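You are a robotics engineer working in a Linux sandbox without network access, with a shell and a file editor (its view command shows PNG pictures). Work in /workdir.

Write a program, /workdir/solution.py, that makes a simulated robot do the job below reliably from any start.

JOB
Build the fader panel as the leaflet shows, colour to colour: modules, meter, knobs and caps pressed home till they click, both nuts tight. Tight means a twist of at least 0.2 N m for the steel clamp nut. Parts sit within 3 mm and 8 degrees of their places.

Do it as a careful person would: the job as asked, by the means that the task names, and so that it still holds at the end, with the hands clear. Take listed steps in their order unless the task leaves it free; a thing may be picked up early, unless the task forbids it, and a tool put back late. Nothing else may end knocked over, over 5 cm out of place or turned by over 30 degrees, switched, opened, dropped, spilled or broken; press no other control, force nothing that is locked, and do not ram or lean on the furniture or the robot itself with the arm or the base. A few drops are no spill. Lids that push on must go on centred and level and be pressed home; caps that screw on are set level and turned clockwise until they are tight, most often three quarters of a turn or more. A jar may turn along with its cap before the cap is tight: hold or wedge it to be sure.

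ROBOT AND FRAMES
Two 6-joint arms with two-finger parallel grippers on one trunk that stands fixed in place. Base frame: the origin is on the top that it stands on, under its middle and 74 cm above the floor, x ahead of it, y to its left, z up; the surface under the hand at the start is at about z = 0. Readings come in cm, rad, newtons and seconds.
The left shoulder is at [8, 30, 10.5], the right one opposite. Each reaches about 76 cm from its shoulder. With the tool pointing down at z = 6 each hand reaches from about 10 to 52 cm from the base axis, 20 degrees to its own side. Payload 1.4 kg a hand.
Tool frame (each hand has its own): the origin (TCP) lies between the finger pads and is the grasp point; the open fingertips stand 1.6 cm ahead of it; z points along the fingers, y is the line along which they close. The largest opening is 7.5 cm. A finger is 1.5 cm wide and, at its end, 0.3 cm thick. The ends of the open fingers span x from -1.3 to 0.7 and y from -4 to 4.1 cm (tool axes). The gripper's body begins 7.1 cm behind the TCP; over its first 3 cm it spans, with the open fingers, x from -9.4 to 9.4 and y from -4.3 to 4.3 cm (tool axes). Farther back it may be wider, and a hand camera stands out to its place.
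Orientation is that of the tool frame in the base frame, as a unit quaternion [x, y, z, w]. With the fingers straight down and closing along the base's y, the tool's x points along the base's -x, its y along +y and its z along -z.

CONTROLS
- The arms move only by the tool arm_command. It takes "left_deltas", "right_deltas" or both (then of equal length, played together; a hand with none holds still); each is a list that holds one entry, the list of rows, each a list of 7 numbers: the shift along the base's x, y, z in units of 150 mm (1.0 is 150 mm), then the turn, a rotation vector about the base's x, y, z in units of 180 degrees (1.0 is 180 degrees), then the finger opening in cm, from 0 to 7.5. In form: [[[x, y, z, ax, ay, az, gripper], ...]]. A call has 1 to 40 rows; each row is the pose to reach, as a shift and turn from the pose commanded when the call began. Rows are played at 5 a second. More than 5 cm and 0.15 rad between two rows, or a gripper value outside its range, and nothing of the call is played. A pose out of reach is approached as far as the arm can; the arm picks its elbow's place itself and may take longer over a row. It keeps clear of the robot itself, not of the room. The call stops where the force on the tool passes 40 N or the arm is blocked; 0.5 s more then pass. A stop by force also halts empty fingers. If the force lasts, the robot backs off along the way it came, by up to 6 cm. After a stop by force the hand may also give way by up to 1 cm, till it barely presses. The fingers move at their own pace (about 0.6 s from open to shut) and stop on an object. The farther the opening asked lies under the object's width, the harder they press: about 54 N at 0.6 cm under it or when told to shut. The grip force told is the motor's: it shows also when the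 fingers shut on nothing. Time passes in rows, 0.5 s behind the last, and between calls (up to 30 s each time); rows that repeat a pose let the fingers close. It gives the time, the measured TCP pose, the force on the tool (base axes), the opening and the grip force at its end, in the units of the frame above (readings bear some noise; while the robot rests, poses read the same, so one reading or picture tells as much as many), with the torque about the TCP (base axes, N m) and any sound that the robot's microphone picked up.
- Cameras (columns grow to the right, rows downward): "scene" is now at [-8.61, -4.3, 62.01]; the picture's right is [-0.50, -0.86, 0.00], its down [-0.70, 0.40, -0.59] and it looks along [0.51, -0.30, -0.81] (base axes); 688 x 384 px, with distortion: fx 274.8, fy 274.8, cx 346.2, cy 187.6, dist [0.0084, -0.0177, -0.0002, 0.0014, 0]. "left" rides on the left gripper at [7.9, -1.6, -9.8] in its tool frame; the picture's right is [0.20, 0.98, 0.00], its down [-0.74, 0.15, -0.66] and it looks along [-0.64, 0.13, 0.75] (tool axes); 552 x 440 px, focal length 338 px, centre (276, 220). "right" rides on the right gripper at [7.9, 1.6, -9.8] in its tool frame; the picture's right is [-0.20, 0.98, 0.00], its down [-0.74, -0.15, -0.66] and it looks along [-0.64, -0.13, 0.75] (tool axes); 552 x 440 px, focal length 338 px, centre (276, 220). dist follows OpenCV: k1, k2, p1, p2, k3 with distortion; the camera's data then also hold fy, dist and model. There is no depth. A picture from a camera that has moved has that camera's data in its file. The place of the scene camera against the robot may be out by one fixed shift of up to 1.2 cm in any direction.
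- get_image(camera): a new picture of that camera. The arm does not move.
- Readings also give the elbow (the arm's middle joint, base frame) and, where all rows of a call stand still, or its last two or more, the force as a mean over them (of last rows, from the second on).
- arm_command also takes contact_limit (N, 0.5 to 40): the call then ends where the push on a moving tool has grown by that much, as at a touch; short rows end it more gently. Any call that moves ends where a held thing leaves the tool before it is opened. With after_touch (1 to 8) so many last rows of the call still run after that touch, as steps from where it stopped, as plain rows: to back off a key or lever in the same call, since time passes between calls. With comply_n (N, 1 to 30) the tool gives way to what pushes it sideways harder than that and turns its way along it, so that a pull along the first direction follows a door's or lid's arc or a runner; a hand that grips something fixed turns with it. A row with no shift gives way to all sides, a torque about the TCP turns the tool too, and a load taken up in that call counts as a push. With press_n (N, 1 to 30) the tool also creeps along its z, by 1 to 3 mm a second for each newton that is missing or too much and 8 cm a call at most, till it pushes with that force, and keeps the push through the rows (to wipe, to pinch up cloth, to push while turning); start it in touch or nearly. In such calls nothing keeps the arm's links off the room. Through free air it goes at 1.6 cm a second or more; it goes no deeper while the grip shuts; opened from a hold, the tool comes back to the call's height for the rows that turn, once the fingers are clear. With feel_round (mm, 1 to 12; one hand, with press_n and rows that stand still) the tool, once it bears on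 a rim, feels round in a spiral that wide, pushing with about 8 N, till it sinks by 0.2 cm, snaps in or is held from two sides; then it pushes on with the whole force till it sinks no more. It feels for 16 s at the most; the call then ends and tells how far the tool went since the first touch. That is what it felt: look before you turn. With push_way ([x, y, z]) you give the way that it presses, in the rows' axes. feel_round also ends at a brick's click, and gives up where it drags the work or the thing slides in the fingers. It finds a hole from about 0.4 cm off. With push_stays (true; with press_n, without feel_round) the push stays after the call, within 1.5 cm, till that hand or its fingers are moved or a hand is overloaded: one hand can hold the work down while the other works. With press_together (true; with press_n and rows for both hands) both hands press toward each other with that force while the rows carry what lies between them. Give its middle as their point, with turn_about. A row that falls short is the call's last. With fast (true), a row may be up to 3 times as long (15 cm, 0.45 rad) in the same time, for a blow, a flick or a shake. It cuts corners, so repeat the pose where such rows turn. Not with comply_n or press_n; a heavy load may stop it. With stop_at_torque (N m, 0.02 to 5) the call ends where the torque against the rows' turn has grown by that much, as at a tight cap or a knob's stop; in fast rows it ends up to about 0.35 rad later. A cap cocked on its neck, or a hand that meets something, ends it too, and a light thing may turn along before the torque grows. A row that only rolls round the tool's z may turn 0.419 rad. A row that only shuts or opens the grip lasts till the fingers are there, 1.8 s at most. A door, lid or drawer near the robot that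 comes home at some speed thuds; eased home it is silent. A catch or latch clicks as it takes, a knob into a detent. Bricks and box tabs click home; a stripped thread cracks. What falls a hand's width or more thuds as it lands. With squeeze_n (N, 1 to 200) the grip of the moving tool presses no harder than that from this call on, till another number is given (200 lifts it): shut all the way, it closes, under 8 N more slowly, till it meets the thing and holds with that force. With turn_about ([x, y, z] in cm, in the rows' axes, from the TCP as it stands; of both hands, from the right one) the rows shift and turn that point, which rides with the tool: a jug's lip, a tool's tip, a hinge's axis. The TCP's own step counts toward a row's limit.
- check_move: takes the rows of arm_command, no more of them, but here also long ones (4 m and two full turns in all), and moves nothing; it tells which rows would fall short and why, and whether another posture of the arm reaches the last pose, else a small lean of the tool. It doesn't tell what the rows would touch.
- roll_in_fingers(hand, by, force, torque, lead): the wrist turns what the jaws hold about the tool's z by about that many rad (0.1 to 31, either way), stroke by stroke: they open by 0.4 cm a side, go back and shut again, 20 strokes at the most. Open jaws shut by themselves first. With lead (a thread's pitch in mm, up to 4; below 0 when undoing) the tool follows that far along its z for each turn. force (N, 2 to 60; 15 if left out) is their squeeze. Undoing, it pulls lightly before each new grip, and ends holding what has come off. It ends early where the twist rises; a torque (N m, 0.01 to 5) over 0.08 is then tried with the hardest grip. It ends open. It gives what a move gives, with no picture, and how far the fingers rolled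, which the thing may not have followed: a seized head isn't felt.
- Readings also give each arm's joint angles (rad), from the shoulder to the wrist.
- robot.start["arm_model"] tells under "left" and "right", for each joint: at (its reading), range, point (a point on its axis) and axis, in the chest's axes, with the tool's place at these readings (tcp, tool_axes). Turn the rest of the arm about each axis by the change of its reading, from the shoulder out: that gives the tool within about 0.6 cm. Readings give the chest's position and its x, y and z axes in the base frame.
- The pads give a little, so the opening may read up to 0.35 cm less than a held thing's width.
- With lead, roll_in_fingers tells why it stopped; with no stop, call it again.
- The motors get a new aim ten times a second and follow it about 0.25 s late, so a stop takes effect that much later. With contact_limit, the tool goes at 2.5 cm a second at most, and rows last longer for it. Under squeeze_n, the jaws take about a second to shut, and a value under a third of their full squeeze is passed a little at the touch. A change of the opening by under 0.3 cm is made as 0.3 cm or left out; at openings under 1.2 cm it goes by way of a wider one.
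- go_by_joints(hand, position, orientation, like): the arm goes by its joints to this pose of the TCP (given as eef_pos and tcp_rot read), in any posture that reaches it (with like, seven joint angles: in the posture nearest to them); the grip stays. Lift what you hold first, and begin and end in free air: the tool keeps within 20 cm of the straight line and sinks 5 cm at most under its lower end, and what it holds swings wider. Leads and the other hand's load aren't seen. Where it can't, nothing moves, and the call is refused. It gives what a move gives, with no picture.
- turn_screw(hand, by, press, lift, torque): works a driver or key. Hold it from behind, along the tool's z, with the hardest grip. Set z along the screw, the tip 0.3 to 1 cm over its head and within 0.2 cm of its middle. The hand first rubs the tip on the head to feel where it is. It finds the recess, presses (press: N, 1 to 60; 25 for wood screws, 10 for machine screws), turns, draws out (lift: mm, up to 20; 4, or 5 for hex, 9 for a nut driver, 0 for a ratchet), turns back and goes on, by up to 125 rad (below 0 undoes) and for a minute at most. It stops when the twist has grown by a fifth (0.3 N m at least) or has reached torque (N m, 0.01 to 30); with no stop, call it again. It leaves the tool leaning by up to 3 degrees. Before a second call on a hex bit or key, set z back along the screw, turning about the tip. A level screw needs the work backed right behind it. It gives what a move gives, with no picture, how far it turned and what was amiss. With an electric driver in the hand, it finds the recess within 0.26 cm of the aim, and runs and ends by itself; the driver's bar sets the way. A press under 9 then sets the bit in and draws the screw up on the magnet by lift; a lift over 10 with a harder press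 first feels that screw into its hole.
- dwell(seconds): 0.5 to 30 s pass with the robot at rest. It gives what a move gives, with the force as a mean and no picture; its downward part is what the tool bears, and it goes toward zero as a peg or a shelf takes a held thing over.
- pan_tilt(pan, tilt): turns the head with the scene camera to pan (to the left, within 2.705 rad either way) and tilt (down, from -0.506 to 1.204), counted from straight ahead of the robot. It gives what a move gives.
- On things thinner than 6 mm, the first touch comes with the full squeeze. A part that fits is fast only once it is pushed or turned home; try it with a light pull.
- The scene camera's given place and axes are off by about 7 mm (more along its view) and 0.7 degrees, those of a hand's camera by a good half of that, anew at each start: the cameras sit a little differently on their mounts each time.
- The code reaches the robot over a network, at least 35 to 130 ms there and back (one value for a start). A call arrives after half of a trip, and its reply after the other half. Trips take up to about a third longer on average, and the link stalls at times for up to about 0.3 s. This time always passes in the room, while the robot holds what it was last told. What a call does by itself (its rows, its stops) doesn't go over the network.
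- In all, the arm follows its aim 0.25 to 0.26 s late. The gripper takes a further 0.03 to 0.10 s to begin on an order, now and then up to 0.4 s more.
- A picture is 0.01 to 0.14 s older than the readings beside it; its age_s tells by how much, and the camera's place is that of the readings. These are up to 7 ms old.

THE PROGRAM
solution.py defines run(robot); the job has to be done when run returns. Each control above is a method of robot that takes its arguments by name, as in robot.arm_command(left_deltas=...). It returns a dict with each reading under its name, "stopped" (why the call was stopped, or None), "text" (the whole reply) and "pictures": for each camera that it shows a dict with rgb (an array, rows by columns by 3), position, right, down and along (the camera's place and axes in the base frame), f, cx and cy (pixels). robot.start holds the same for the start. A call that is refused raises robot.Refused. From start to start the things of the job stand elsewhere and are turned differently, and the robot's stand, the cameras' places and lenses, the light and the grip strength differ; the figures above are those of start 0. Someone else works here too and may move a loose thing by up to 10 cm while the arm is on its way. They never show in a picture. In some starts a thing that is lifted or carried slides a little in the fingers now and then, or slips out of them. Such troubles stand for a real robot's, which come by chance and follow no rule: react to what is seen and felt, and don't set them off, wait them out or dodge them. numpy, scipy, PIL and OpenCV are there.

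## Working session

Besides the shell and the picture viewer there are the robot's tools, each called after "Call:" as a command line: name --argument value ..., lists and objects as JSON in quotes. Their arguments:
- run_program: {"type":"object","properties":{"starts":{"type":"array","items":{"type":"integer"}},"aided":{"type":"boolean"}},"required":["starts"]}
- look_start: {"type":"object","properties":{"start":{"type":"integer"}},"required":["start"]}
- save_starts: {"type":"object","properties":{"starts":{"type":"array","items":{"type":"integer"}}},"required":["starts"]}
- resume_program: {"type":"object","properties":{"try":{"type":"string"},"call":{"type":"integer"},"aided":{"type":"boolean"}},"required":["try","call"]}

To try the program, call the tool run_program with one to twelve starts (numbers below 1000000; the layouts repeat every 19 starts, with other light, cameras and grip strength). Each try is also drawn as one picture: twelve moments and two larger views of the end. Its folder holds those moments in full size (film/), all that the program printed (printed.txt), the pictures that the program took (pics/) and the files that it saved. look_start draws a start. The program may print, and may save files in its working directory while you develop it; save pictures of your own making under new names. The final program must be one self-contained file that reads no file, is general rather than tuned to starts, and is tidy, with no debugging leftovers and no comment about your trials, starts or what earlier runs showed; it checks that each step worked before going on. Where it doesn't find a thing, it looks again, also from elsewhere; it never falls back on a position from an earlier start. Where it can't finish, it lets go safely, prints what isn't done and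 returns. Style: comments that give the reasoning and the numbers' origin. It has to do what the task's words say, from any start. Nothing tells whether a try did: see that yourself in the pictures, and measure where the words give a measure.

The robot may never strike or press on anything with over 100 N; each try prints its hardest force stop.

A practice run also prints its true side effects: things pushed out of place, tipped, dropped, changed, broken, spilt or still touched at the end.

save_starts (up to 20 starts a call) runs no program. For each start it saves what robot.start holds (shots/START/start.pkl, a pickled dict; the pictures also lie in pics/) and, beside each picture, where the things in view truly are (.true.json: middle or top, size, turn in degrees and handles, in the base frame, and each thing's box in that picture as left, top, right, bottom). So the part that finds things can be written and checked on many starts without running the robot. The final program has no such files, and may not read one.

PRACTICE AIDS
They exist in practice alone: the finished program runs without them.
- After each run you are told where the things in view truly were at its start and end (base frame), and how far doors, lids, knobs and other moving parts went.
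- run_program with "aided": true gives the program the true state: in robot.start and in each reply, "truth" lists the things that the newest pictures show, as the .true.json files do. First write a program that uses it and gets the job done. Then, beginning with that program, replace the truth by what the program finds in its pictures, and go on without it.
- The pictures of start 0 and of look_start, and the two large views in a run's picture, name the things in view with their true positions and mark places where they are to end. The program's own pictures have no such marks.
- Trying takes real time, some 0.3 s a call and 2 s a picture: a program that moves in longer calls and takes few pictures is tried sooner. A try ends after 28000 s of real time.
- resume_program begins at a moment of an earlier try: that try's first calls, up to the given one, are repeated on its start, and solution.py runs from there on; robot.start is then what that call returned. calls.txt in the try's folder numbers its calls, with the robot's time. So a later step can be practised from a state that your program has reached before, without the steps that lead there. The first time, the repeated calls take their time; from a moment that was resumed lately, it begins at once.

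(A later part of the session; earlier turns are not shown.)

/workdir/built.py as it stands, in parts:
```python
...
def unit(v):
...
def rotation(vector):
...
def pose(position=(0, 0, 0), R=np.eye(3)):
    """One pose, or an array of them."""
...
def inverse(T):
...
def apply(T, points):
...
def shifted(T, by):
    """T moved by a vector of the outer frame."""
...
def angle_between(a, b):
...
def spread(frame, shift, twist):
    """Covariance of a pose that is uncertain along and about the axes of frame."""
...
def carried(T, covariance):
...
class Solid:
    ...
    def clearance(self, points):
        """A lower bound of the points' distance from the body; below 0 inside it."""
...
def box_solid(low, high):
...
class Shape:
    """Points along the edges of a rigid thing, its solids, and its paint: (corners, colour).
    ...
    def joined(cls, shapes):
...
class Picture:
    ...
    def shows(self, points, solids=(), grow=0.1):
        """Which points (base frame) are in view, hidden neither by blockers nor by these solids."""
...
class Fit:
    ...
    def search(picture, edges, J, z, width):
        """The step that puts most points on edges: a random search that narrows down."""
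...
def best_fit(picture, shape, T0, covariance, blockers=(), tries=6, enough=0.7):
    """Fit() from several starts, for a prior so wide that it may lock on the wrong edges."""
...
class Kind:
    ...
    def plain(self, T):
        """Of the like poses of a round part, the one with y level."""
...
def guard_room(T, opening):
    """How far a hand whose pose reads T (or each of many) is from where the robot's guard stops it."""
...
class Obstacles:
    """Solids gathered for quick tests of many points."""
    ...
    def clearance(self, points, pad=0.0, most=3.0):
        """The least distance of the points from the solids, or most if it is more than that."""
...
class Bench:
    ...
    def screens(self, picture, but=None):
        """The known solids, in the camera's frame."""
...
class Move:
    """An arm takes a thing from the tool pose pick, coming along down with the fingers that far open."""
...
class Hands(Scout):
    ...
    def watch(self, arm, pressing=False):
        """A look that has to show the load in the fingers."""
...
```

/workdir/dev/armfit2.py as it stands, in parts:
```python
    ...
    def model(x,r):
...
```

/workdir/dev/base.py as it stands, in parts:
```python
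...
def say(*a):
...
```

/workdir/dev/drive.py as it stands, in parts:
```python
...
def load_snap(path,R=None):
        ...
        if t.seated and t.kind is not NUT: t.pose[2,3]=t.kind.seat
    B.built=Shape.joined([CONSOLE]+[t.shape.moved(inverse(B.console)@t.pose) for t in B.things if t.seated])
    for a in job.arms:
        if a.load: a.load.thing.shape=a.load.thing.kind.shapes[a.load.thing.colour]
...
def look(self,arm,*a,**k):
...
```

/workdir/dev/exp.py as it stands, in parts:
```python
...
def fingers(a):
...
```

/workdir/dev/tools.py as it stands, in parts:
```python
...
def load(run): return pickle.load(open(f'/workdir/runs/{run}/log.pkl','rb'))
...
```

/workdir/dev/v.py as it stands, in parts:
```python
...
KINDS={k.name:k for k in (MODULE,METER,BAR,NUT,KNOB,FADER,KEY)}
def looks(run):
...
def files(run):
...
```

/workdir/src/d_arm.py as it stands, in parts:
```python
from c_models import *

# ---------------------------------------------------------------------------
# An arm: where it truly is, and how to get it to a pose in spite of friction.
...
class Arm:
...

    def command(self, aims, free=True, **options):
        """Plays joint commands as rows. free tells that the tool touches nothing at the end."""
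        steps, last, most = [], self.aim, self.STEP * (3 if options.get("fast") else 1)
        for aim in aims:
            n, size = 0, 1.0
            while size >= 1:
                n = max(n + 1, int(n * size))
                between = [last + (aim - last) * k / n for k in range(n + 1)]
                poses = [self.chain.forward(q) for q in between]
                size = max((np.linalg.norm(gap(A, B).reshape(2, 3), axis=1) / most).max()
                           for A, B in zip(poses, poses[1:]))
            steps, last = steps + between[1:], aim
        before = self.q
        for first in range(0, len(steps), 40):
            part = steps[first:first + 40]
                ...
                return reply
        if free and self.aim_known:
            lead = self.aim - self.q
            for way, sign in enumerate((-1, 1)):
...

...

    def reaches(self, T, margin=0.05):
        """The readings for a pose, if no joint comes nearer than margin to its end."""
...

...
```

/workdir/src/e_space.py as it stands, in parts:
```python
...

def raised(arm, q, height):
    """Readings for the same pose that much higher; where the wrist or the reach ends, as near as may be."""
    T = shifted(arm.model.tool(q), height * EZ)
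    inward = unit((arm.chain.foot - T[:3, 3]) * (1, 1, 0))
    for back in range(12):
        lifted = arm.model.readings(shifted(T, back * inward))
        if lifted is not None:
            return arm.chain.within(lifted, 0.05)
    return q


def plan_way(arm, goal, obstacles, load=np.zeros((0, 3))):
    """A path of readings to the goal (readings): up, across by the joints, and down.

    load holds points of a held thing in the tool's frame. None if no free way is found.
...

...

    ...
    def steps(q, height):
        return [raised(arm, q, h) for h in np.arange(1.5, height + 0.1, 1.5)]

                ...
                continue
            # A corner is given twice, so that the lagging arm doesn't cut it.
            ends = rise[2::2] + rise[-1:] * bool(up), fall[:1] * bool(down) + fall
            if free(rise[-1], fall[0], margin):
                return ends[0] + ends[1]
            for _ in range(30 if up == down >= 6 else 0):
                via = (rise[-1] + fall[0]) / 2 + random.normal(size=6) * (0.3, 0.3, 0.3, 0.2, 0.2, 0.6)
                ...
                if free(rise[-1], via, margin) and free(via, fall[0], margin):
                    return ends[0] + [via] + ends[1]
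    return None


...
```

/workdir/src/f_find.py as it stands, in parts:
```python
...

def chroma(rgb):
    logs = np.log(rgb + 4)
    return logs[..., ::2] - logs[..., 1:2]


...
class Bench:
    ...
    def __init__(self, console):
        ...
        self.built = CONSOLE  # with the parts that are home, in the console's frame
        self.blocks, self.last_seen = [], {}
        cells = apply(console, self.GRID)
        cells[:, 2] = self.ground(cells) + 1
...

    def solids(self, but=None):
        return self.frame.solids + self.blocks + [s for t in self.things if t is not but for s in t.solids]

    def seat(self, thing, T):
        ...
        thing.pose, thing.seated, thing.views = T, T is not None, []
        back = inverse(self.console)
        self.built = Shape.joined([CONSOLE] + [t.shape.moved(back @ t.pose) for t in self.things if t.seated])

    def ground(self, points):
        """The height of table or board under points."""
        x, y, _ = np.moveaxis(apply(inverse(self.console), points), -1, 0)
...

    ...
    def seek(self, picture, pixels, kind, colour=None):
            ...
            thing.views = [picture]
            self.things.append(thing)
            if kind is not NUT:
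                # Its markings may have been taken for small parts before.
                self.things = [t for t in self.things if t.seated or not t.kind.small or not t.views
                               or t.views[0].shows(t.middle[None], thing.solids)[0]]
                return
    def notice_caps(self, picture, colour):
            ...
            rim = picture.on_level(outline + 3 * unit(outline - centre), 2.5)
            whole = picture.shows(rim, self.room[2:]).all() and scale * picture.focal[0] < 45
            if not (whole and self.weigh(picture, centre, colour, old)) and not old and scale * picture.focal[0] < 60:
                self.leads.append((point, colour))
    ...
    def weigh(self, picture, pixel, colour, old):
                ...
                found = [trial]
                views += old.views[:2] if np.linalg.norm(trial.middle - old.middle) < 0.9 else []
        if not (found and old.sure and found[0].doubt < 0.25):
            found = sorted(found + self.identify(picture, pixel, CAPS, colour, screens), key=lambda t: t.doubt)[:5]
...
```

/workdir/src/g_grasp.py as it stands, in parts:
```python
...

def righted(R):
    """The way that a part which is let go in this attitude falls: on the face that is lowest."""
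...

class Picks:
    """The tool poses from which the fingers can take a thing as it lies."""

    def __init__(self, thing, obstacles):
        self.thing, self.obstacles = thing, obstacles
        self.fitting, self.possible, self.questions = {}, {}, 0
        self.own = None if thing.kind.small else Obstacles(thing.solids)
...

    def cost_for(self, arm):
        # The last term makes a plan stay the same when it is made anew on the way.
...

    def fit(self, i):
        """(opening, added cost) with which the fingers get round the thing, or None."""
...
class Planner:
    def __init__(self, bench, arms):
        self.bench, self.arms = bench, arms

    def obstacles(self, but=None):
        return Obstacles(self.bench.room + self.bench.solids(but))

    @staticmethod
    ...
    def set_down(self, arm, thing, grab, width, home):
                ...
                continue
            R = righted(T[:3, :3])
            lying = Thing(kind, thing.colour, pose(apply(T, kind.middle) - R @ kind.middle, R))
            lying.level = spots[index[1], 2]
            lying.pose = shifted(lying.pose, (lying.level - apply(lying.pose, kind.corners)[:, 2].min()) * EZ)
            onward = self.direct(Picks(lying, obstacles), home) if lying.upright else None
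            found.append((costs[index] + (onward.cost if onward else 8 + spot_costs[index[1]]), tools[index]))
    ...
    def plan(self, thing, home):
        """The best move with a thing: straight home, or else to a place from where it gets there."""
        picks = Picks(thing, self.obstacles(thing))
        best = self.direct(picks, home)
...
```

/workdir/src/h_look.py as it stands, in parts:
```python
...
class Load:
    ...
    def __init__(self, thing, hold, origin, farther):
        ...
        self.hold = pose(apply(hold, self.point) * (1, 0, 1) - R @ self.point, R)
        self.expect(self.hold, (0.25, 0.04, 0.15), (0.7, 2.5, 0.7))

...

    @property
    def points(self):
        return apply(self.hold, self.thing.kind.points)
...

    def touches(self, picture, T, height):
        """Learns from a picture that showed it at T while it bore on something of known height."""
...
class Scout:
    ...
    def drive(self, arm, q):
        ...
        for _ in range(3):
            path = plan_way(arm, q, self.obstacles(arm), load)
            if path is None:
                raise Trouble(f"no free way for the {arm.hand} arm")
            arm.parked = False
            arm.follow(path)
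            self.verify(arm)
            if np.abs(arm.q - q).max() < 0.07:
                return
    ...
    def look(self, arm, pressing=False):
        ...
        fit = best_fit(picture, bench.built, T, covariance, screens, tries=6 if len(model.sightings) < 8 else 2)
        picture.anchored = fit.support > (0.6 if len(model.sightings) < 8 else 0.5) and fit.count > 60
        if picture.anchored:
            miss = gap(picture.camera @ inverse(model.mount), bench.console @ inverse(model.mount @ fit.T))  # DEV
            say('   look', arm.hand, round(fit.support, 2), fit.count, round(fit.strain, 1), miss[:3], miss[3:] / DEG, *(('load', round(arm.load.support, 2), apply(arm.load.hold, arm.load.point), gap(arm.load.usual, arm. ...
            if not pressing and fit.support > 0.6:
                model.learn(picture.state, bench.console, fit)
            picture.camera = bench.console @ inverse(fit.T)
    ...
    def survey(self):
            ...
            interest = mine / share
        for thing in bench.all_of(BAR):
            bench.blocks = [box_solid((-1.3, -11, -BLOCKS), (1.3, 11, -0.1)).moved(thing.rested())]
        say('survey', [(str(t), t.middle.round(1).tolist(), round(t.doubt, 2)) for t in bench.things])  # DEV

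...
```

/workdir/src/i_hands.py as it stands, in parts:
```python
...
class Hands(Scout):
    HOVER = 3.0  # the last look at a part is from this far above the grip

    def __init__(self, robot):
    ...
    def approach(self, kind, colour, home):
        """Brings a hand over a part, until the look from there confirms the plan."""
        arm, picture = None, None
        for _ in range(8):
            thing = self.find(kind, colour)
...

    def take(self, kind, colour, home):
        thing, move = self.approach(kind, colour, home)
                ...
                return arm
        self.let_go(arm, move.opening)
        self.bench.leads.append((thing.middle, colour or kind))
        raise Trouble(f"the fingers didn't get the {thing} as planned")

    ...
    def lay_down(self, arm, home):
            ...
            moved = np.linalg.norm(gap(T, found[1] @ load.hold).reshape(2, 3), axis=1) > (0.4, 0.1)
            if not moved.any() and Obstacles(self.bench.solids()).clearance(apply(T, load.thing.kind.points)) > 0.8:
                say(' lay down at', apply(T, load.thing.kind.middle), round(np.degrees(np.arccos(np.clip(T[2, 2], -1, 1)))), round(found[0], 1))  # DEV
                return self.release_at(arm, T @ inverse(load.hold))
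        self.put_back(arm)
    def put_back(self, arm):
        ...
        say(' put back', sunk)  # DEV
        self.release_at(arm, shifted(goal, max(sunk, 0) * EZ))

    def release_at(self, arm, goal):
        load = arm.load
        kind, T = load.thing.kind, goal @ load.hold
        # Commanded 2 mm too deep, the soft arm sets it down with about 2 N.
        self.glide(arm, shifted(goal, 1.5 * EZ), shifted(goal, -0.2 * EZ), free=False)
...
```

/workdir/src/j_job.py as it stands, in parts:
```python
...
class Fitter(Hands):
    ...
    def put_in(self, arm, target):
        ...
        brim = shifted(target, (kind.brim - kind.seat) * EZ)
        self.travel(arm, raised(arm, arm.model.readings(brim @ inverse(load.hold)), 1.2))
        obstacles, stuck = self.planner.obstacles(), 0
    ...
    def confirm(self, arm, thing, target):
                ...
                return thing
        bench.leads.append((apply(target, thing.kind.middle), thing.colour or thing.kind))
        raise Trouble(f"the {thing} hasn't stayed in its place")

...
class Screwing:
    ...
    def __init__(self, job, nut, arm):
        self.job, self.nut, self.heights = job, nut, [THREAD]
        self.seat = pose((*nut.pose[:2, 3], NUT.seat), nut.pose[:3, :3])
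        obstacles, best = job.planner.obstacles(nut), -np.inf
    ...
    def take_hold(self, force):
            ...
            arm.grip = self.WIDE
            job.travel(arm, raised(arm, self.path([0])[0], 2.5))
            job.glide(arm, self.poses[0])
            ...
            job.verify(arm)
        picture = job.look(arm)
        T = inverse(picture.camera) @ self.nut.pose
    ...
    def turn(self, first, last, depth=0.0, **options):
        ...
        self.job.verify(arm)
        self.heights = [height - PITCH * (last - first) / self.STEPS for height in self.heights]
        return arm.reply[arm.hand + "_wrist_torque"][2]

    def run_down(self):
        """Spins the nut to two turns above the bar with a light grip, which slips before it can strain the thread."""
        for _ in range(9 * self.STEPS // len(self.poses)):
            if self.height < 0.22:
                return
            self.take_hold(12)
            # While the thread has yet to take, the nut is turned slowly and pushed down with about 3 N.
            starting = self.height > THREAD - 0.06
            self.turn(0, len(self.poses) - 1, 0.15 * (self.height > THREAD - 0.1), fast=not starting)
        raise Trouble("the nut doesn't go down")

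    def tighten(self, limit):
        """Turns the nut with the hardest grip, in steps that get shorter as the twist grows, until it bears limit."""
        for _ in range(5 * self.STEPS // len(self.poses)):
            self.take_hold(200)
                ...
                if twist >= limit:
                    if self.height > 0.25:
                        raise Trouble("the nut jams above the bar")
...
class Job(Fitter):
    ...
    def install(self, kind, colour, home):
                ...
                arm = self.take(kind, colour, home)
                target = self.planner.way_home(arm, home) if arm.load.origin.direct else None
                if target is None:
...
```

```bash
cd /workdir; cat > dev/t_hold.py <<'E'
import sys; sys.path[:0]=['/workdir/dev','/workdir/src']
from v import *
np.set_printoptions(precision=2,suppress=True,linewidth=200,legacy='1.25')
import re,collections
sup=collections.defaultdict(list)
for run in sorted(glob.glob(f'/workdir/runs/{sys.argv[1]}*')):
    run=run.split('/')[-1]; L=looks(run); F=files(run); last=None
    S={int(l.split()[0]):float(re.search(r'load ([\d.]+)',l)[1]) for l in open(f'/workdir/runs/{run}/dev.txt') if ' load ' in l}
    print(run,len(L),'pics from',min(F) if F else None)
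    for n,l in L.items():
        if not l['load']: last=None; continue
        k,c,hold,usual=l['load']; K=KINDS[k]; p=min((g[0] for g in K.grips),key=lambda p:np.linalg.norm(apply(usual,p)))
        sup[k].append(S[n])
        ref=usual if last is None else last
        d=apply(hold,p)-apply(ref,p); a=gap(ref,hold)[3:]/DEG
        if K.turns==24: a=np.array([0,angle_between(ref[:3,2],hold[:3,2])/DEG,0])
        if np.linalg.norm(d)>(0.33 if last is None else 0.13) or np.abs(a).max()>5 or S[n]<0.6:
            down=(l['camera']@inverse(l['mount']))[2,:3]*-1
            print('  ',n,k,'first' if last is None else '     ',S[n],d,a,'at',apply(hold,p),'down',down)
        last=hold
for k,v in sup.items(): print(k,len(v),np.percentile(v,[1,5,25,50,95]))
E
python3 dev/t_hold.py 029
```

```text
029_start0 314 pics from 5
   211 module       0.82 [-0.05 -0.02  0.19] [-0.16 -0.38 -0.2 ] at [0.05 0.01 0.93] down [-0.02 -0.    1.  ]
   226 meter       0.84 [-0.02 -0.    0.23] [-0.18 -2.64  0.12] at [0.17 0.01 1.08] down [-0.01 -0.01  1.  ]
   233 meter       0.81 [-0.1  -0.02  0.11] [ 0.3  -1.05 -0.1 ] at [ 0.08 -0.    1.18] down [-0.06  0.    1.  ]
   236 meter       0.8 [ 0.11  0.03 -0.13] [-0.1   1.18  0.04] at [0.19 0.02 1.05] down [-0.04 -0.    1.  ]
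   749 knob       0.71 [ 0.53  0.06 -0.75] [0.   0.34 0.  ] at [0.49 0.07 0.47] down [ 0.58 -0.01  0.81]
   765 knob       0.94 [-0.08 -0.02  0.14] [0.   0.69 0.  ] at [-0.16  0.02  1.07] down [-0.01 -0.01  1.  ]
   777 knob       0.95 [ 0.08  0.01 -0.14] [0.   1.34 0.  ] at [-0.05  0.03  0.89] down [-0.02  0.04  1.  ]
   1108 keycap first 0.94 [0.07 0.03 0.52] [-0.33  0.6   0.2 ] at [0.06 0.03 1.81] down [-0.11  0.03  0.99]
   1187 keycap       0.96 [ 0.09  0.02 -0.12] [ 0.01  0.32 -0.07] at [0.04 0.02 1.6 ] down [0.29 0.01 0.96]
029_start1 266 pics from 5
029_start2 92 pics from 5
   213 meter       0.7 [ 0.11  0.04 -0.14] [-0.35  0.7  -0.1 ] at [0.02 0.02 1.01] down [ 0.11 -0.    0.99]
029_start3 340 pics from 5
   116 module       0.77 [ 0.07  0.03 -0.11] [-0.04  0.68 -0.  ] at [-0.02  0.01  0.83] down [-0.  0.  1.]
   559 knob       0.85 [-0.1  -0.02  0.15] [0.   0.34 0.  ] at [-0.01  0.02  0.78] down [-0.11  0.01  0.99]
   1011 keycap       0.51 [ 0.  0. -0.] [ 0.1  -0.03 -0.15] at [-0.12 -0.01  1.28] down [-0.31 -0.    0.95]
029_start4 251 pics from 5
   118 module       0.83 [ 0.08  0.03 -0.14] [-0.07  0.7   0.06] at [ 0.16 -0.    1.09] down [0.09 0.01 1.  ]
   503 clamp bar       0.78 [-0.18  0.   -0.02] [-0.29  0.59  0.17] at [-0.09 -0.02  1.39] down [-0.03 -0.02  1.  ]
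   506 clamp bar       0.73 [ 0.21 -0.    0.02] [ 0.2  -0.31 -0.18] at [ 0.13 -0.02  1.41] down [0.   0.01 1.  ]
   522 nut       0.82 [ 0.22 -0.04  0.48] [0.   1.06 0.  ] at [ 0.42 -0.03  1.42] down [-0.02 -0.01  1.  ]
   536 nut       0.41 [ 0.48  0.01 -0.06] [0.   5.84 0.  ] at [ 0.86 -0.02  1.42] down [ 0.04 -0.02  1.  ]
   539 nut       0.41 [ 0.09 -0.   -0.13] [0.   2.59 0.  ] at [ 0.95 -0.02  1.29] down [0.09 0.01 1.  ]
   541 nut       0.42 [-0.02 -0.    0.03] [0.   0.31 0.  ] at [ 0.92 -0.03  1.32] down [0.05 0.   1.  ]
   545 nut       0.44 [-0.04 -0.    0.08] [0.   0.64 0.  ] at [ 0.88 -0.03  1.4 ] down [ 0.05 -0.    1.  ]
   550 nut       0.5 [ 0.32  0.08 -0.77] [ 0.   17.27  0.  ] at [1.21 0.05 0.64] down [ 0.05 -0.    1.  ]
   552 nut       0.46 [-0.03  0.01  0.04] [0.   0.01 0.  ] at [1.18 0.06 0.68] down [ 0.3  -0.02  0.95]
029_start5 577 pics from 5
029_start7 97 pics from 5
   141 module first 0.69 [-0.36  0.01 -0.14] [-0.4  -0.1   0.24] at [-0.02  0.01  0.93] down [0.23 0.01 0.97]
   215 meter first 0.85 [ 0.22 -0.01  0.25] [0.07 0.25 0.33] at [ 0.21 -0.01  1.22] down [0.02 0.   1.  ]
   263 clamp bar       0.64 [ 0.2  -0.01  0.03] [ 0.08 -0.39 -0.16] at [0.21 0.01 1.44] down [ 0.01 -0.    1.  ]
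029_start8 386 pics from 5
   230 meter       0.8 [ 0.08  0.03 -0.1 ] [-0.29  0.6  -0.01] at [-0.04  0.01  1.04] down [ 0.01 -0.01  1.  ]
   317 clamp bar       0.6 [ 0.13 -0.01  0.04] [0.03 0.82 0.98] at [ 0.04 -0.01  1.47] down [0.05 0.   1.  ]
   1129 knob       0.85 [ 0.07  0.02 -0.11] [0.   0.21 0.  ] at [0.24 0.02 0.82] down [ 0. -0.  1.]
module 254 [0.65 0.68 0.75 0.79 0.86]
meter 56 [0.7  0.72 0.79 0.82 0.89]
clamp bar 112 [0.6  0.6  0.6  0.72 0.99]
nut 136 [0.41 0.71 0.82 0.87 0.94]
knob 127 [0.67 0.72 0.83 0.89 0.97]
fader cap 71 [0.78 0.8  0.83 0.86 0.97]
keycap 75 [0.73 0.83 0.89 0.93 0.97]
```

```bash
cd /workdir; cp -r src /workdir/dev/src_029; python3 - <<'E'
import re
def sub(f,a,b,n=1):
    s=open(f).read(); assert s.count(a)==n,(f,a,s.count(a)); open(f,'w').write(s.replace(a,b))
f='src/d_arm.py'
sub(f,'''    def command(self, aims, free=True, **options):
        """Plays joint commands as rows. free tells that the tool touches nothing at the end."""
        steps, last, most = [], self.aim, self.STEP * (3 if options.get("fast") else 1)
        for aim in aims:
            n, size = 0, 1.0
            while size >= 1:
                n = max(n + 1, int(n * size))
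                between = [last + (aim - last) * k / n for k in range(n + 1)]
                poses = [self.chain.forward(q) for q in between]
                size = max((np.linalg.norm(gap(A, B).reshape(2, 3), axis=1) / most).max()
                           for A, B in zip(poses, poses[1:]))
            steps, last = steps + between[1:], aim
        before = self.q
''','''    def spaced(self, last, path, rows=1.0):
        """The path with points put in between, so that no step is longer than that many rows may be."""
        steps = []
        for q in path:
            n, size = 0, 1.0
            while size >= 1:
                n = max(n + 1, int(n * size))
                between = [last + (q - last) * k / n for k in range(n + 1)]
                poses = [self.chain.forward(point) for point in between]
                size = max((np.linalg.norm(gap(A, B).reshape(2, 3), axis=1) / (rows * self.STEP)).max()
                           for A, B in zip(poses, poses[1:]))
            steps, last = steps + between[1:], q
        return steps

    def rest(self):
        """Waits until the arm has stopped swinging, which may take more than a second."""
        for _ in range(5):
            before = self.q
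            self.read(self.robot.dwell(seconds=0.5))
            say('    rest', np.rint((self.q - before) * 1000)) if np.abs(self.q - before).max() > 0.003 else 0  # DEV
            if np.abs(self.q - before).max() < 0.003:
                return

    def command(self, aims, free=True, **options):
        """Plays joint commands as rows. free tells that the tool touches nothing at the end."""
        steps, before = self.spaced(self.aim, aims, 3 if options.get("fast") else 1), self.q
''')
sub(f,'''        if free and self.aim_known:
            lead =''','''        if free and np.abs(self.q - before).max() > 0.1:
            self.rest()
        if free and self.aim_known:
            lead =''')
sub(f,'''    def reaches(self, T''','''    def cruise(self, legs):
        """Follows paths one after the other. The soft arm swings about once a second,
        and rows that are averaged over that time hardly set it off."""
        rows, last = [], self.here
        for leg in filter(len, legs):
            steps = [last] * 4 + self.spaced(last, leg, 0.95) + [leg[-1]] * 4
            rows, last = rows + [np.mean(steps[k:k + 5], axis=0) for k in range(len(steps) - 4)], leg[-1]
        self.follow(rows)

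    def reaches(self, T''')
sub(f,"from c_models import *\n","from c_models import *\nfrom base import say  # DEV\n")

f='src/e_space.py'
s=open(f).read()
a=s.index('def raised('); b=s.index('def plan_way(')
s=s[:a]+'''def raised(arm, q, height):
    """Readings with the TCP that much higher. The fingers lean outward as far as is needed
    to keep the wrist off its end and the elbow from stretching."""
    T = shifted(arm.model.tool(q), height * EZ)
    outward = unit((T[:3, 3] - arm.chain.foot) * (1, 1, 0))
    leans = Rotation.from_rotvec(np.outer(np.arange(0, 50, 0.5) * DEG, np.cross(outward, EZ))).as_matrix()
    poses = pose(T[:3, 3], leans @ T[:3, :3])
    _, _, elbow, wrist, _, _ = np.nan_to_num(arm.model.rough_readings(poses)).T
    good = (wrist < arm.chain.range[3, 1] - 0.05) & (elbow > min(q[2] - 0.02, 0.5))
    return arm.chain.within(arm.model.readings(poses[np.argmax(good)]), 0.04) if good.any() else q


'''+s[b:]
open(f,'w').write(s)
sub(f,'''    """A path of readings to the goal (readings): up, across by the joints, and down.
''','''    """Three paths of readings that lead to the goal (readings): up, across by the joints, and down.
''')
sub(f,"for h in np.arange(1.5, height + 0.1, 1.5)]","for h in range(3, height + 1, 3)]")
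sub(f,'''            # A corner is given twice, so that the lagging arm doesn't cut it.
            ends = rise[2::2] + rise[-1:] * bool(up), fall[:1] * bool(down) + fall
            if free(rise[-1], fall[0], margin):
                return ends[0] + ends[1]
''','''            if free(rise[-1], fall[0], margin):
                return rise[1:], fall[:1], fall[1:]
''')
sub(f,"return ends[0] + [via] + ends[1]","return rise[1:], [via, via, fall[0]], fall[1:]")

f='src/h_look.py'
sub(f,'''            path = plan_way(arm, q, self.obstacles(arm), load)
            if path is None:''','''            legs = plan_way(arm, q, self.obstacles(arm), load)
            if legs is None:''')
sub(f,"            arm.follow(path)\n            self.verify(arm)\n            if np.abs","            arm.cruise(legs)\n            self.verify(arm)\n            if np.abs")
E
python3 - <<'E'
import sys,pickle; sys.path[:0]=['/workdir/dev','/workdir/src']
from e_space import *
st=pickle.load(open('/workdir/shots/0/start.pkl','rb'))
for h in('left','right'):
    c=Chain(st,h); print(c.range, c.sign, np.angle(c.links[1]/c.links[0]), np.pi/2+c.sign[2]*np.angle(c.links[1]/c.links[0]), abs(c.links))
E
```

```text
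[[-2.58309  3.01942]
 [-1.53589  2.05949]
 [ 0.03491  3.05433]
 [-1.53589  1.53589]
 [ 0.03491  3.10669]
 [-2.05949  2.05949]] [-1.  1.  1.  1.  1. -1.] -1.3307422559862003 0.24005407080869623 [26.4028502  25.22533637  7.40631656]
[[-2.58309  3.01942]
 [-1.53589  2.05949]
 [ 0.03491  3.05433]
 [-1.53589  1.53589]
 [ 0.03491  3.10669]
 [-2.05949  2.05949]] [ 1.  1.  1.  1. -1.  1.] -1.3304469900930553 0.24034933670184122 [26.39988398 25.22100103  7.39924614]
```

```bash
cd /workdir; python3 - <<'E'
def sub(f,a,b,n=1):
    s=open(f).read(); assert s.count(a)==n,(f,a,s.count(a)); open(f,'w').write(s.replace(a,b))
def between(f,a,b,new):
    s=open(f).read(); i=s.index(a); j=s.index(b,i); open(f,'w').write(s[:i]+new+s[j:])
f='src/h_look.py'
between(f,"        self.expect(self.hold, (0.25, 0.04, 0.15)","    def touches(",'''        self.gripped = self.seen = self.hold
        self.expect(self.hold, (0.25, 0.04, 0.15), (0.7, 2.5, 0.7))
        self.clearest = 0.8  # the best support that its fits have had

    def scatter_of(self, hold, shift, degrees):
        return spread(pose(apply(hold, self.point)), shift, np.array(degrees) * DEG)

    def expect(self, hold, shift, degrees):
        self.usual, self.scatter = hold, self.scatter_of(hold, shift, degrees)

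    @property
    def points(self):
        return apply(self.hold, self.thing.kind.points)

    @property
    def firm(self):
        """Whether it still sits between the pads about as it was gripped."""
        slid = (apply(self.hold, self.point) - apply(self.gripped, self.point))[2]
        return slid < 0.45 and angle_between(self.hold[:3, 2], self.gripped[:3, 2]) < 15 * DEG

    def see(self, picture, mount):
        """Measures the hold. False if the thing isn't seen in the fingers."""
        back, first = inverse(mount), self.seen is self.gripped

        def fitted(hold, scatter, tries):
            return best_fit(picture, self.thing.shape, back @ hold, carried(back, scatter), tries=tries, enough=self.clearest - 0.1)

        fit = plain = fitted(self.usual, self.scatter, 2)
        was = apply(back @ self.seen, self.point)
        moved = np.linalg.norm(np.cross(apply(fit.T, self.point), unit(was)))
        if moved > (0.35 if first else 0.14) or fit.support < self.clearest - 0.1:
            # One camera can't tell a slide from a shift across its view, but things slide downwards.
            down = unit(-(picture.camera @ back)[2, :3] * (1, 0, 1))
            scatter = self.scatter_of(self.seen, (0.08 + 0.07 * first, 0.04, 0.08), (1, 3, 1))
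            scatter[:3, :3] += 0.25 * np.outer(down, down)
            slid = fitted(shifted(self.seen, 0.3 * down), scatter, 5)
            if slid.support > fit.support + (-0.03 if moved > 0.14 else 0.05):
                fit = slid
        # A touch may have swung it about the line between the pads.
        for angle in (0, 20, -20, 40, -40, 60, -60, 80, -80):
            if fit.support < min(0.65, self.clearest - 0.15):
                pivot = pose(apply(self.seen, self.point))
                hold = pivot @ turn(angle * DEG * EY) @ inverse(pivot) @ self.seen
                swung = fitted(hold, self.scatter_of(hold, (0.45, 0.05, 0.35), (2, 9, 2)), 2)
                if swung.support > fit.support + 0.12:
                    fit = swung
        self.support = fit.support  # DEV
        if fit.support < 0.5:
            return False
        self.seen, self.clearest = mount @ fit.T, max(self.clearest, fit.support)
        self.hold = mount @ shifted(fit.T, self.farther * unit(apply(fit.T, self.point)))
        if fit is not plain:
            self.expect(self.seen, (0.15, 0.04, 0.12), (0.7, 2.5, 0.7))
            say('   refit', round(plain.support, 2), round(moved, 2))  # DEV
        return True

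''')
between(f,"        picture.anchored = fit.support > (0.6 if","        if picture.anchored:",'''        sound = not pressing and fit.support > 0.6
        if fit.support < 0.62 and fit.count > 100 and len(model.sightings) >= 8:
            # Now and then the joints come to rest a centimetre off their readings.
            wide = best_fit(picture, bench.built, T, covariance + spread(inverse(model.mount), 0.7, 1.3 * DEG), screens, tries=3)
            if wide.support > fit.support + 0.12:
                fit, sound = wide, False
                say('   wide')  # DEV
        picture.anchored = fit.support > (0.6 if len(model.sightings) < 8 else 0.5) and fit.count > 60
''')
sub(f,"            if not pressing and fit.support > 0.6:\n","            if sound and (fit.strain < 7 or len(model.sightings) < 12):\n")
sub(f,'''        for thing in bench.all_of(BAR):
            bench.blocks = [box_solid((-1.3, -11, -BLOCKS), (1.3, 11, -0.1)).moved(thing.rested())]
''','')

f='src/f_find.py'
sub(f,"        return self.frame.solids + self.blocks + [s for","        return self.frame.solids + [s for")
sub(f,'''        self.blocks, self.last_seen = [], {}
''','''        self.blocks = []  # the space in which the bar's blocks stand
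        self.last_seen = {}
''')
between(f,"        back = inverse(self.console)\n        self.built","\n    def ground(",'''        self.rebuild()

    def rebuild(self):
        # A nut's height is what has to be measured, so it only counts as hiding things.
        shapes = [(t.kind, t.shape.moved(inverse(self.console) @ t.pose)) for t in self.things if t.seated]
        self.built = Shape.joined([CONSOLE] + [shape for kind, shape in shapes if kind is not NUT])
        self.built.solids += [solid for kind, shape in shapes if kind is NUT for solid in shape.solids]
''')
sub(f,'''            self.things.append(thing)
            if kind is not NUT:
''','''            self.things.append(thing)
            if kind is BAR and thing.level == BLOCKS and not self.blocks:
                self.blocks = [box_solid((-1.3, -11, -BLOCKS), (1.3, 11, -0.1)).moved(thing.rested())]
            if kind is not NUT:
''')
sub(f,'''            whole = picture.shows(rim, self.room[2:]).all() and scale * picture.focal[0] < 45
''','''            # To tell what it is takes all of its outline; to follow it, most of that will do.
            whole = picture.shows(rim, self.room[2:]).mean() > (0.65 if old else 0.99) and scale * picture.focal[0] < 45
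''')
sub(f,'''                views += old.views[:2] if np.linalg.norm(trial.middle - old.middle) < 0.9 else []
''','''                if np.linalg.norm(trial.middle - old.middle) < 1.0:
                    views += sorted(old.views, key=lambda view: -old.parallax(view, picture))[:2]
''')
between(f,'''    @property
    def sure(self):''',"\n\ndef chroma",'''    def parallax(self, *views):
        """The angle between two views of it, or 0 unless both are from near by."""
        sights = [view.camera[:3, 3] - self.middle for view in views]
        return angle_between(*sights) * (np.linalg.norm(sights, axis=1).max() < 28)

    @property
    def sure(self):
        """Which way a lying cap points shows only when it is seen from two sides."""
        if self.kind not in CAPS or self.upright and self.flat and self.doubt < 0.25:
            return True
        return any(self.parallax(a, b) > 0.7 for a, b in itertools.combinations(self.views, 2))
''')

f='src/g_grasp.py'
sub(f,'''    def __init__(self, thing, obstacles):
        self.thing, self.obstacles = thing, obstacles
''','''    def __init__(self, thing, obstacles, failed=()):
        self.thing, self.obstacles = thing, obstacles
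        self.failed = [move for move in failed if np.linalg.norm(move.pick[:3, 3] - thing.middle) < 3]
''')
between(f,"    def cost_for(self, arm):","    def fit(self, i):",'''    def turn_to(self, T):
        """0 for the poses that are turned like T, up to 2 for those that are turned right round."""
        return np.abs(3 - np.einsum("nij,ij->n", self.poses[:, :3, :3], T[:3, :3])) / 2

    def cost_for(self, arm):
        room = guard_room(self.poses, 3.0)
        cost = self.costs + strain(arm, self.poses, 2.0) + np.where(room > -2, 0.6 * np.maximum(2.5 - room, 0), np.inf)
        # A plan should stay the same when it is made anew on the way, but not when it has failed.
        return cost + 0.25 * np.sqrt(self.turn_to(arm.tool)) + sum(
            1.2 * np.exp(-self.turn_to(move.pick) / 0.08) for move in self.failed if move.arm is arm)

''')
sub(f,'''        self.bench, self.arms = bench, arms

    def obstacles(self, but=None):
        return Obstacles(self.bench.room + self.bench.solids(but))
''','''        self.bench, self.arms, self.failed = bench, arms, []

    def obstacles(self, but=None):
        return Obstacles(self.bench.room + self.bench.blocks + self.bench.solids(but))
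''')
sub(f,"picks = Picks(thing, self.obstacles(thing))","picks = Picks(thing, self.obstacles(thing), self.failed)")

f='src/i_hands.py'
sub(f,'''    HOVER = 3.0  # the last look at a part is from this far above the grip
''','''    HOVER = 3.0  # the hand leaves straight upward by this much
    LOOK = 4.0  # from this far above the grip, the fingers no longer hide the part
''')
between(f,"        arm, picture = None, None\n        for _ in range(8):","    def take(",'''        arm, picture, second_looks = None, None, 0
        for attempt in range(9):
            thing = self.find(kind, colour)
            move = self.planner.plan(thing, home)
            say(' plan', thing, thing.middle, round(np.degrees(np.arccos(np.clip(thing.pose[2, 2], -1, 1)))), round(thing.doubt, 2), thing.sure, move and (move.arm.hand, move.direct, round(move.cost, 1), round(np.degrees(np.arccos(-move.pick[2, 2]))), move.opening))  # DEV
            fresh = picture in thing.views[:1]
            if move is None or fresh and not thing.sure and second_looks < 2:
                arm, picture, second_looks = None, self.inspect(thing.middle, thing.views), second_looks + 1
                continue
            q = move.arm.reaches(shifted(move.pick, -self.LOOK * move.down), 0.03)
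            q = raised(move.arm, move.arm.model.readings(move.pick), self.LOOK) if q is None else q
            shift, twist = np.linalg.norm(gap(move.arm.tool, move.arm.model.tool(q)).reshape(2, 3), axis=1)
            there = arm is move.arm and shift < 1.5 and twist < 0.35
            if there and fresh:
                return thing, move
            if there:
                self.planner.failed.append(move)
                arm = None
                continue
            # If each look changes the plan, the same arm's last one has to do.
            settled = fresh and arm is move.arm and attempt >= 5
            arm = move.arm
            arm.grip = move.opening
            self.travel(arm, q)
            if settled:
                return thing, move
            picture = self.study(arm)
        raise Trouble(f"no sure way to take the {thing}")

''')
sub(f,'''        self.let_go(arm, move.opening)
        self.bench.leads''','''        self.let_go(arm, move.opening)
        self.planner.failed.append(move)
        self.bench.leads''')
sub(f,'''            if not moved.any() and Obstacles(self.bench.solids()).clearance(apply(T, load.thing.kind.points)) > 0.8:
''','''            points = apply(T, load.thing.kind.points)
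            if not moved.any() and Obstacles(self.bench.solids()).clearance(points) > 0.8:
''')
sub(f,"return self.release_at(arm, T @ inverse(load.hold))","return self.release_at(arm, T @ inverse(load.hold), self.bench.ground(points).max())")
sub(f,"self.release_at(arm, shifted(goal, max(sunk, 0) * EZ))","self.release_at(arm, shifted(goal, max(sunk, 0) * EZ), load.thing.level)")
sub(f,"    def release_at(self, arm, goal):","    def release_at(self, arm, goal, level):")
sub(f,'''        R = righted(T[:3, :3])
        lying = Thing(kind, load.thing.colour, pose(apply(T, kind.middle) - R @ kind.middle, R))
        lying.pose = lying.rested()
        self.bench.things.append(lying)
''','''        self.bench.things.append(fallen(load.thing, T, level))
''')
sub(f,"        kind, T = load.thing.kind, goal @ load.hold\n","        T = goal @ load.hold\n")
f='src/g_grasp.py'
between(f,"def righted(R):","class Picks:",'''def fallen(thing, T, level):
    """A part as it comes to lie when it is let go at T: on the face that is lowest."""
    kind, up = thing.kind, T[2, :3]
    R = T[:3, :3] @ rotation(unit(np.cross(np.eye(3)[np.argmax(np.abs(up))] * np.sign(up), up))
                             * np.arccos(min(1.0, np.abs(up).max())))
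    T = pose(apply(T, kind.middle) - R @ kind.middle, R)
    return Thing(kind, thing.colour, shifted(T, (level - apply(T, kind.corners)[:, 2].min()) * EZ))


''')
between(f,"            R = righted(T[:3, :3])\n","            onward =",'''            lying = fallen(thing, T, spots[index[1], 2])
''')
E
grep -n "righted" src/*.py; sed -n 60,118p src/i_hands.py
```

```text
            if abs(arm.opening - move.width + 0.08) < 0.3:
                arm.load = Load(thing, hold, move, np.median(self.farther.get((arm.hand, kind), [0.0])))
                self.rise(arm, self.HOVER)
                self.watch(arm)
                return arm
        self.let_go(arm, move.opening)
        self.planner.failed.append(move)
        self.bench.leads.append((thing.middle, colour or kind))
        raise Trouble(f"the fingers didn't get the {thing} as planned")

    def watch(self, arm, pressing=False):
        """A look that has to show the load in the fingers."""
        self.verify(arm)
        picture = self.look(arm, pressing)
        if not picture.shows_load:
            raise Trouble(f"the {arm.load.thing} isn't seen in the fingers")
        return picture

    def let_go(self, arm, opening):
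        arm.load = None
        arm.relax()
        arm.set_grip(opening)
        self.rise(arm, self.HOVER)

    def lay_down(self, arm, home):
        """Lays the load on a free place, turned as far upright as the hand can."""
        load = arm.load
        for _ in range(4):
            found = self.planner.set_down(arm, load.thing, inverse(load.hold), load.width, home)
            if found is None:
                break
            T = found[1] @ load.hold
            self.travel(arm, raised(arm, arm.model.readings(found[1]), self.HOVER))
            self.study(arm)
            moved = np.linalg.norm(gap(T, found[1] @ load.hold).reshape(2, 3), axis=1) > (0.4, 0.1)
            points = apply(T, load.thing.kind.points)
            if not moved.any() and Obstacles(self.bench.solids()).clearance(points) > 0.8:
                say(' lay down at', apply(T, load.thing.kind.middle), round(np.degrees(np.arccos(np.clip(T[2, 2], -1, 1)))), round(found[0], 1))  # DEV
                return self.release_at(arm, T @ inverse(load.hold), self.bench.ground(points).max())
        self.put_back(arm)

    def put_back(self, arm):
        """Returns the load to where it was taken from."""
        load, goal = arm.load, arm.load.origin.pick
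        self.travel(arm, raised(arm, arm.model.readings(goal), self.HOVER))
        sunk = load.thing.level - apply(goal, load.points)[:, 2].min()
        say(' put back', sunk)  # DEV
        self.release_at(arm, shifted(goal, max(sunk, 0) * EZ), load.thing.level)

    def release_at(self, arm, goal, level):
        load = arm.load
        T = goal @ load.hold
        # Commanded 2 mm too deep, the soft arm sets it down with about 2 N.
        self.glide(arm, shifted(goal, 1.5 * EZ), shifted(goal, -0.2 * EZ), free=False)
        self.let_go(arm, load.width + RELEASE + 0.6)
        self.bench.things.append(fallen(load.thing, T, level))
        self.study(arm)

    def free_hands(self, home):
```

```bash
cd /workdir; python3 - <<'E'
def sub(f,a,b,n=1):
    s=open(f).read(); assert s.count(a)==n,(f,a,s.count(a)); open(f,'w').write(s.replace(a,b))
def between(f,a,b,new):
    s=open(f).read(); i=s.index(a); j=s.index(b,i); open(f,'w').write(s[:i]+new+s[j:])
f='src/j_job.py'
sub(f,'''            self.watch(arm)
            point = load.hold[:3, 3]
''','''            self.watch(arm)
            if not load.firm:
                raise Trouble(f"the {load.thing} has shifted in the fingers")
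            point = load.hold[:3, 3]
''')
sub(f,"arm.model.readings(brim @ inverse(load.hold)), 1.2))","arm.model.readings(brim @ inverse(load.hold)), 1.6))")
sub(f,"if arm.load.origin.direct else None","if arm.load.origin.direct and arm.load.firm else None")
sub(f,'''        bench.leads.append((apply(target, thing.kind.middle), thing.colour or thing.kind))
        raise''','''        # It may be perched there, at a height where it would not be looked for.
        fit = best_fit(picture, thing.shape, T, spread(T, 0.5, 8 * DEG), bench.screens(picture))
        if fit.support > 0.65:
            perched = Thing(thing.kind, thing.colour, thing.kind.plain(picture.camera @ fit.T), flat=False)
            perched.level = apply(perched.pose, thing.kind.corners)[:, 2].min()
            bench.things.append(perched)
        bench.leads.append((apply(target, thing.kind.middle), thing.colour or thing.kind))
        raise''')
sub(f,'''        self.job, self.nut, self.heights = job, nut, [THREAD]
''','''        self.job, self.nut, self.heights, self.turns = job, nut, [THREAD], 0.0
''')
between(f,'''            job.travel(arm, raised(arm, self.path([0])[0], 2.5))''','''        picture = job.look(arm)''','''            job.travel(arm, raised(arm, self.path([0])[0], job.HOVER))
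            job.glide(arm, shifted(self.poses[0], 2 * EZ), self.poses[0])
        else:
            arm.set_grip(self.WIDE)
            step = np.argmax(np.einsum("nij,ij->n", self.poses[:, :3, :3], arm.tool[:3, :3]))
            arm.follow(self.path(np.linspace(step, 0, step // 3 + 2)[1:]), free=False, fast=True)
            job.verify(arm)
            arm.rest()
''')
sub(f,'''        self.heights = [height - PITCH * (last - first) / self.STEPS for height in self.heights]
''','''        turns = (last - first) / self.STEPS
        self.heights, self.turns = [height - PITCH * turns for height in self.heights], self.turns + turns
''')
between(f,"    def run_down(self):","    def tighten(",'''    def run_down(self):
        """Spins the nut to two turns above the bar with a light grip, which slips before it can strain the thread."""
        for _ in range(9 * self.STEPS // len(self.poses)):
            # Once the thread has taken, the count of turns is a second guard against going too far.
            if self.height < 0.25 or self.height < 0.42 and self.turns > 4.4:
                return
            self.take_hold(12)
            # While the thread has yet to take, the nut is turned slowly and pushed down with about 3 N.
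            starting = self.height > THREAD - 0.06
            self.turns = min(self.turns, 1.0) if starting else self.turns
            self.turn(0, len(self.poses) - 1, 0.15 * (self.height > THREAD - 0.1), fast=not starting)
        raise Trouble("the nut doesn't go down")

''')
sub(f,"range(5 * self.STEPS // len(self.poses))","range(6 * self.STEPS // len(self.poses))")
sub(f,"if self.height > 0.25:","if self.height > 0.32:")
f='dev/drive.py'
sub(f,"    B.built=Shape.joined([CONSOLE]+[t.shape.moved(inverse(B.console)@t.pose) for t in B.things if t.seated])\n","    B.rebuild()\n    if not hasattr(job.planner,'failed'): job.planner.failed=[]\n    for s in getattr(job,'nuts',[]): s.turns=getattr(s,'turns',0)\n")
E
cat > dev/t_see.py <<'E'
"""t_see.py RUN [a b]: replays Load.see on a run's pictures"""
import sys; sys.path[:0]=['/workdir/dev','/workdir/src']
from v import *
import h_look,re
np.set_printoptions(precision=2,suppress=True,linewidth=200,legacy='1.25')
msg=[]; h_look.say=lambda *a: msg.append(a)
for run in sys.argv[1].split(','):
  a,b=(int(v) for v in sys.argv[2:4]) if len(sys.argv)>2 else (0,99999)
  L=looks(run); load=None; t0=time.process_time(); cnt=0
  S={int(l.split()[0]):float(re.search(r'load ([\d.]+)',l)[1]) for l in open(f'/workdir/runs/{run}/dev.txt') if ' load ' in l}
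  for n,l in L.items():
    if not l['load'] or not a<=n<=b: load=None; continue
    k,c,hold,usual=l['load']; K=KINDS[k]
    if load is None: load=Load(Thing(K,c,np.eye(4)),usual,Move(None,None,None,1,1,0),0)
    p=picture(run,n,l); msg.clear(); before=load.seen; ok=load.see(p,l['mount']); cnt+=1
    if msg or not ok or len(sys.argv)>2 or not load.firm: print(run,n,k,ok,S[n],round(load.support,2),'old',apply(hold,load.point),'new',apply(load.hold,load.point),'was',apply(before,load.point),gap(load.gripped,load.hold)[3:]/DEG,'firm',load.firm,msg)
  print(run,cnt,'cpu',round(time.process_time()-t0,1))
E
python3 dev/t_see.py 029_start0,029_start4,029_start7,029_start8,029_start3,029_start5 | cut -c1-230
```

```text
029_start0 749 knob True 0.71 0.71 old [0.49 0.07 0.47] new [0.53 0.04 0.31] was [-0.03  0.    1.22] [ 1.34 -3.82  0.61] firm True [('   refit', 0.54, 0.02)]
029_start0 911 knob True 0.7 0.85 old [0.13 0.   1.08] new [-0.04  0.04  1.39] was [-0.01  0.    1.03] [-0.01  1.27 -0.02] firm True [('   refit', 0.7, 0.15)]
029_start0 1108 keycap True 0.94 0.94 old [0.06 0.03 1.81] new [0.02 0.02 1.88] was [-0.    0.    1.29] [-0.33  0.55  0.13] firm False [('   refit', 0.94, 0.36)]
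029_start0 1110 keycap True 0.95 0.97 old [0.1  0.04 1.76] new [0.04 0.03 1.86] was [0.02 0.02 1.88] [-0.54  0.35  0.1 ] firm False []
029_start0 1115 keycap True 0.91 0.97 old [0.11 0.03 1.75] new [0.05 0.03 1.85] was [0.04 0.03 1.86] [-0.39  0.4  -0.01] firm False []
029_start0 1120 keycap True 0.9 0.96 old [0.1  0.03 1.76] new [0.02 0.03 1.88] was [0.05 0.03 1.85] [-0.55  0.31  0.11] firm False []
029_start0 1124 keycap True 0.91 0.97 old [0.11 0.03 1.75] new [0.05 0.03 1.85] was [0.02 0.03 1.88] [-0.43  0.49  0.01] firm False []
029_start0 1126 keycap True 0.96 0.96 old [0.09 0.03 1.77] new [0.03 0.03 1.87] was [0.05 0.03 1.85] [-0.55  0.19  0.12] firm False []
029_start0 1129 keycap True 0.96 0.96 old [0.08 0.03 1.78] new [0.02 0.03 1.88] was [0.03 0.03 1.87] [-0.56  0.24  0.16] firm False []
029_start0 158 cpu 7.7
029_start4 120 module True 0.63 0.8 old [ 0.14 -0.    1.06] new [ 0.16 -0.01  1.09] was [ 0.16 -0.    1.09] [-0.91  0.59 -0.07] firm True [('   refit', 0.64, 0.05)]
029_start4 503 clamp bar True 0.78 0.82 old [-0.09 -0.02  1.39] new [ 0.08 -0.02  1.39] was [ 0.1  -0.03  1.42] [ 0.01 -0.2  -0.15] firm True [('   refit', 0.78, 0.17)]
029_start4 522 nut True 0.82 0.8 old [ 0.42 -0.03  1.42] new [0.24 0.   1.66] was [0.2  0.01 0.94] [ 0.12 -3.42  0.01] firm False [('   refit', 0.82, 0.47)]
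029_start4 527 nut True 0.86 0.85 old [ 0.41 -0.03  1.44] new [0.22 0.   1.69] was [0.24 0.   1.66] [ 0.33 -2.81  0.02] firm False []
029_start4 532 nut True 0.84 0.86 old [ 0.43 -0.03  1.43] new [0.22 0.   1.71] was [0.22 0.   1.69] [ 0.35 -2.72  0.02] firm False []
029_start4 534 nut True 0.84 0.88 old [ 0.38 -0.03  1.49] new [0.2  0.01 1.73] was [0.22 0.   1.71] [ 0.31 -2.81  0.02] firm False []
029_start4 536 nut True 0.41 0.55 old [ 0.86 -0.02  1.42] new [0.39 0.04 1.71] was [0.2  0.01 1.73] [ 1.43 81.28 -0.95] firm False [('   refit', 0.41, 0.35)]
029_start4 539 nut True 0.41 0.62 old [ 0.95 -0.02  1.29] new [0.39 0.04 1.73] was [0.39 0.04 1.71] [ 1.31 82.08 -0.86] firm False []
029_start4 541 nut True 0.42 0.64 old [ 0.92 -0.03  1.32] new [0.47 0.03 1.64] was [0.39 0.04 1.73] [ 1.54 82.78 -1.07] firm False []
029_start4 545 nut True 0.44 0.64 old [ 0.88 -0.03  1.4 ] new [0.48 0.03 1.62] was [0.47 0.03 1.64] [ 1.4  82.43 -0.96] firm False []
029_start4 550 nut True 0.5 0.63 old [1.21 0.05 0.64] new [0.48 0.03 1.62] was [0.48 0.03 1.62] [ 1.44 82.14 -0.99] firm False []
029_start4 552 nut True 0.46 0.67 old [1.18 0.06 0.68] new [0.46 0.04 1.65] was [0.48 0.03 1.62] [ 1.42 82.49 -0.97] firm False []
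029_start4 90 cpu 13.7
029_start7 141 module True 0.69 0.7 old [-0.02  0.01  0.93] new [-0.02  0.01  0.93] was [0.33 0.   1.07] [-0.38 -0.09  0.26] firm True [('   refit', 0.69, 0.37)]
029_start7 263 clamp bar True 0.64 0.64 old [0.21 0.01 1.44] new [ 0.05 -0.01  1.53] was [0.01 0.02 1.41] [ 0.25 -0.46 -0.21] firm True [('   refit', 0.64, 0.18)]
029_start7 54 cpu 13.2
029_start8 317 clamp bar True 0.6 0.99 old [ 0.04 -0.01  1.47] new [-0.11  0.01  1.43] was [-0.09  0.01  1.44] [-0.   -4.72 -0.42] firm True [('   refit', 0.6, 0.13)]
029_start8 1157 knob True 0.68 0.88 old [ 0.02 -0.02  1.02] new [-0.14  0.    1.26] was [-0.02 -0.01  1.08] [0.13 0.96 0.  ] firm True [('   refit', 0.68, 0.01)]
029_start8 199 cpu 9.1
029_start3 1011 keycap True 0.51 0.8 old [-0.12 -0.01  1.28] new [-0.08 -0.01  1.14] was [-0.14 -0.01  1.25] [-0.61 -2.67  0.77] firm True [('   refit', 0.51, 0.03)]
029_start3 126 cpu 6.2
029_start5 207 meter True 0.75 0.81 old [-0.17  0.01  0.98] new [-0.19  0.    1.01] was [-0.22 -0.01  1.04] [-0.04 -0.21  0.05] firm True [('   refit', 0.76, 0.01)]
029_start5 88 cpu 9.9
```

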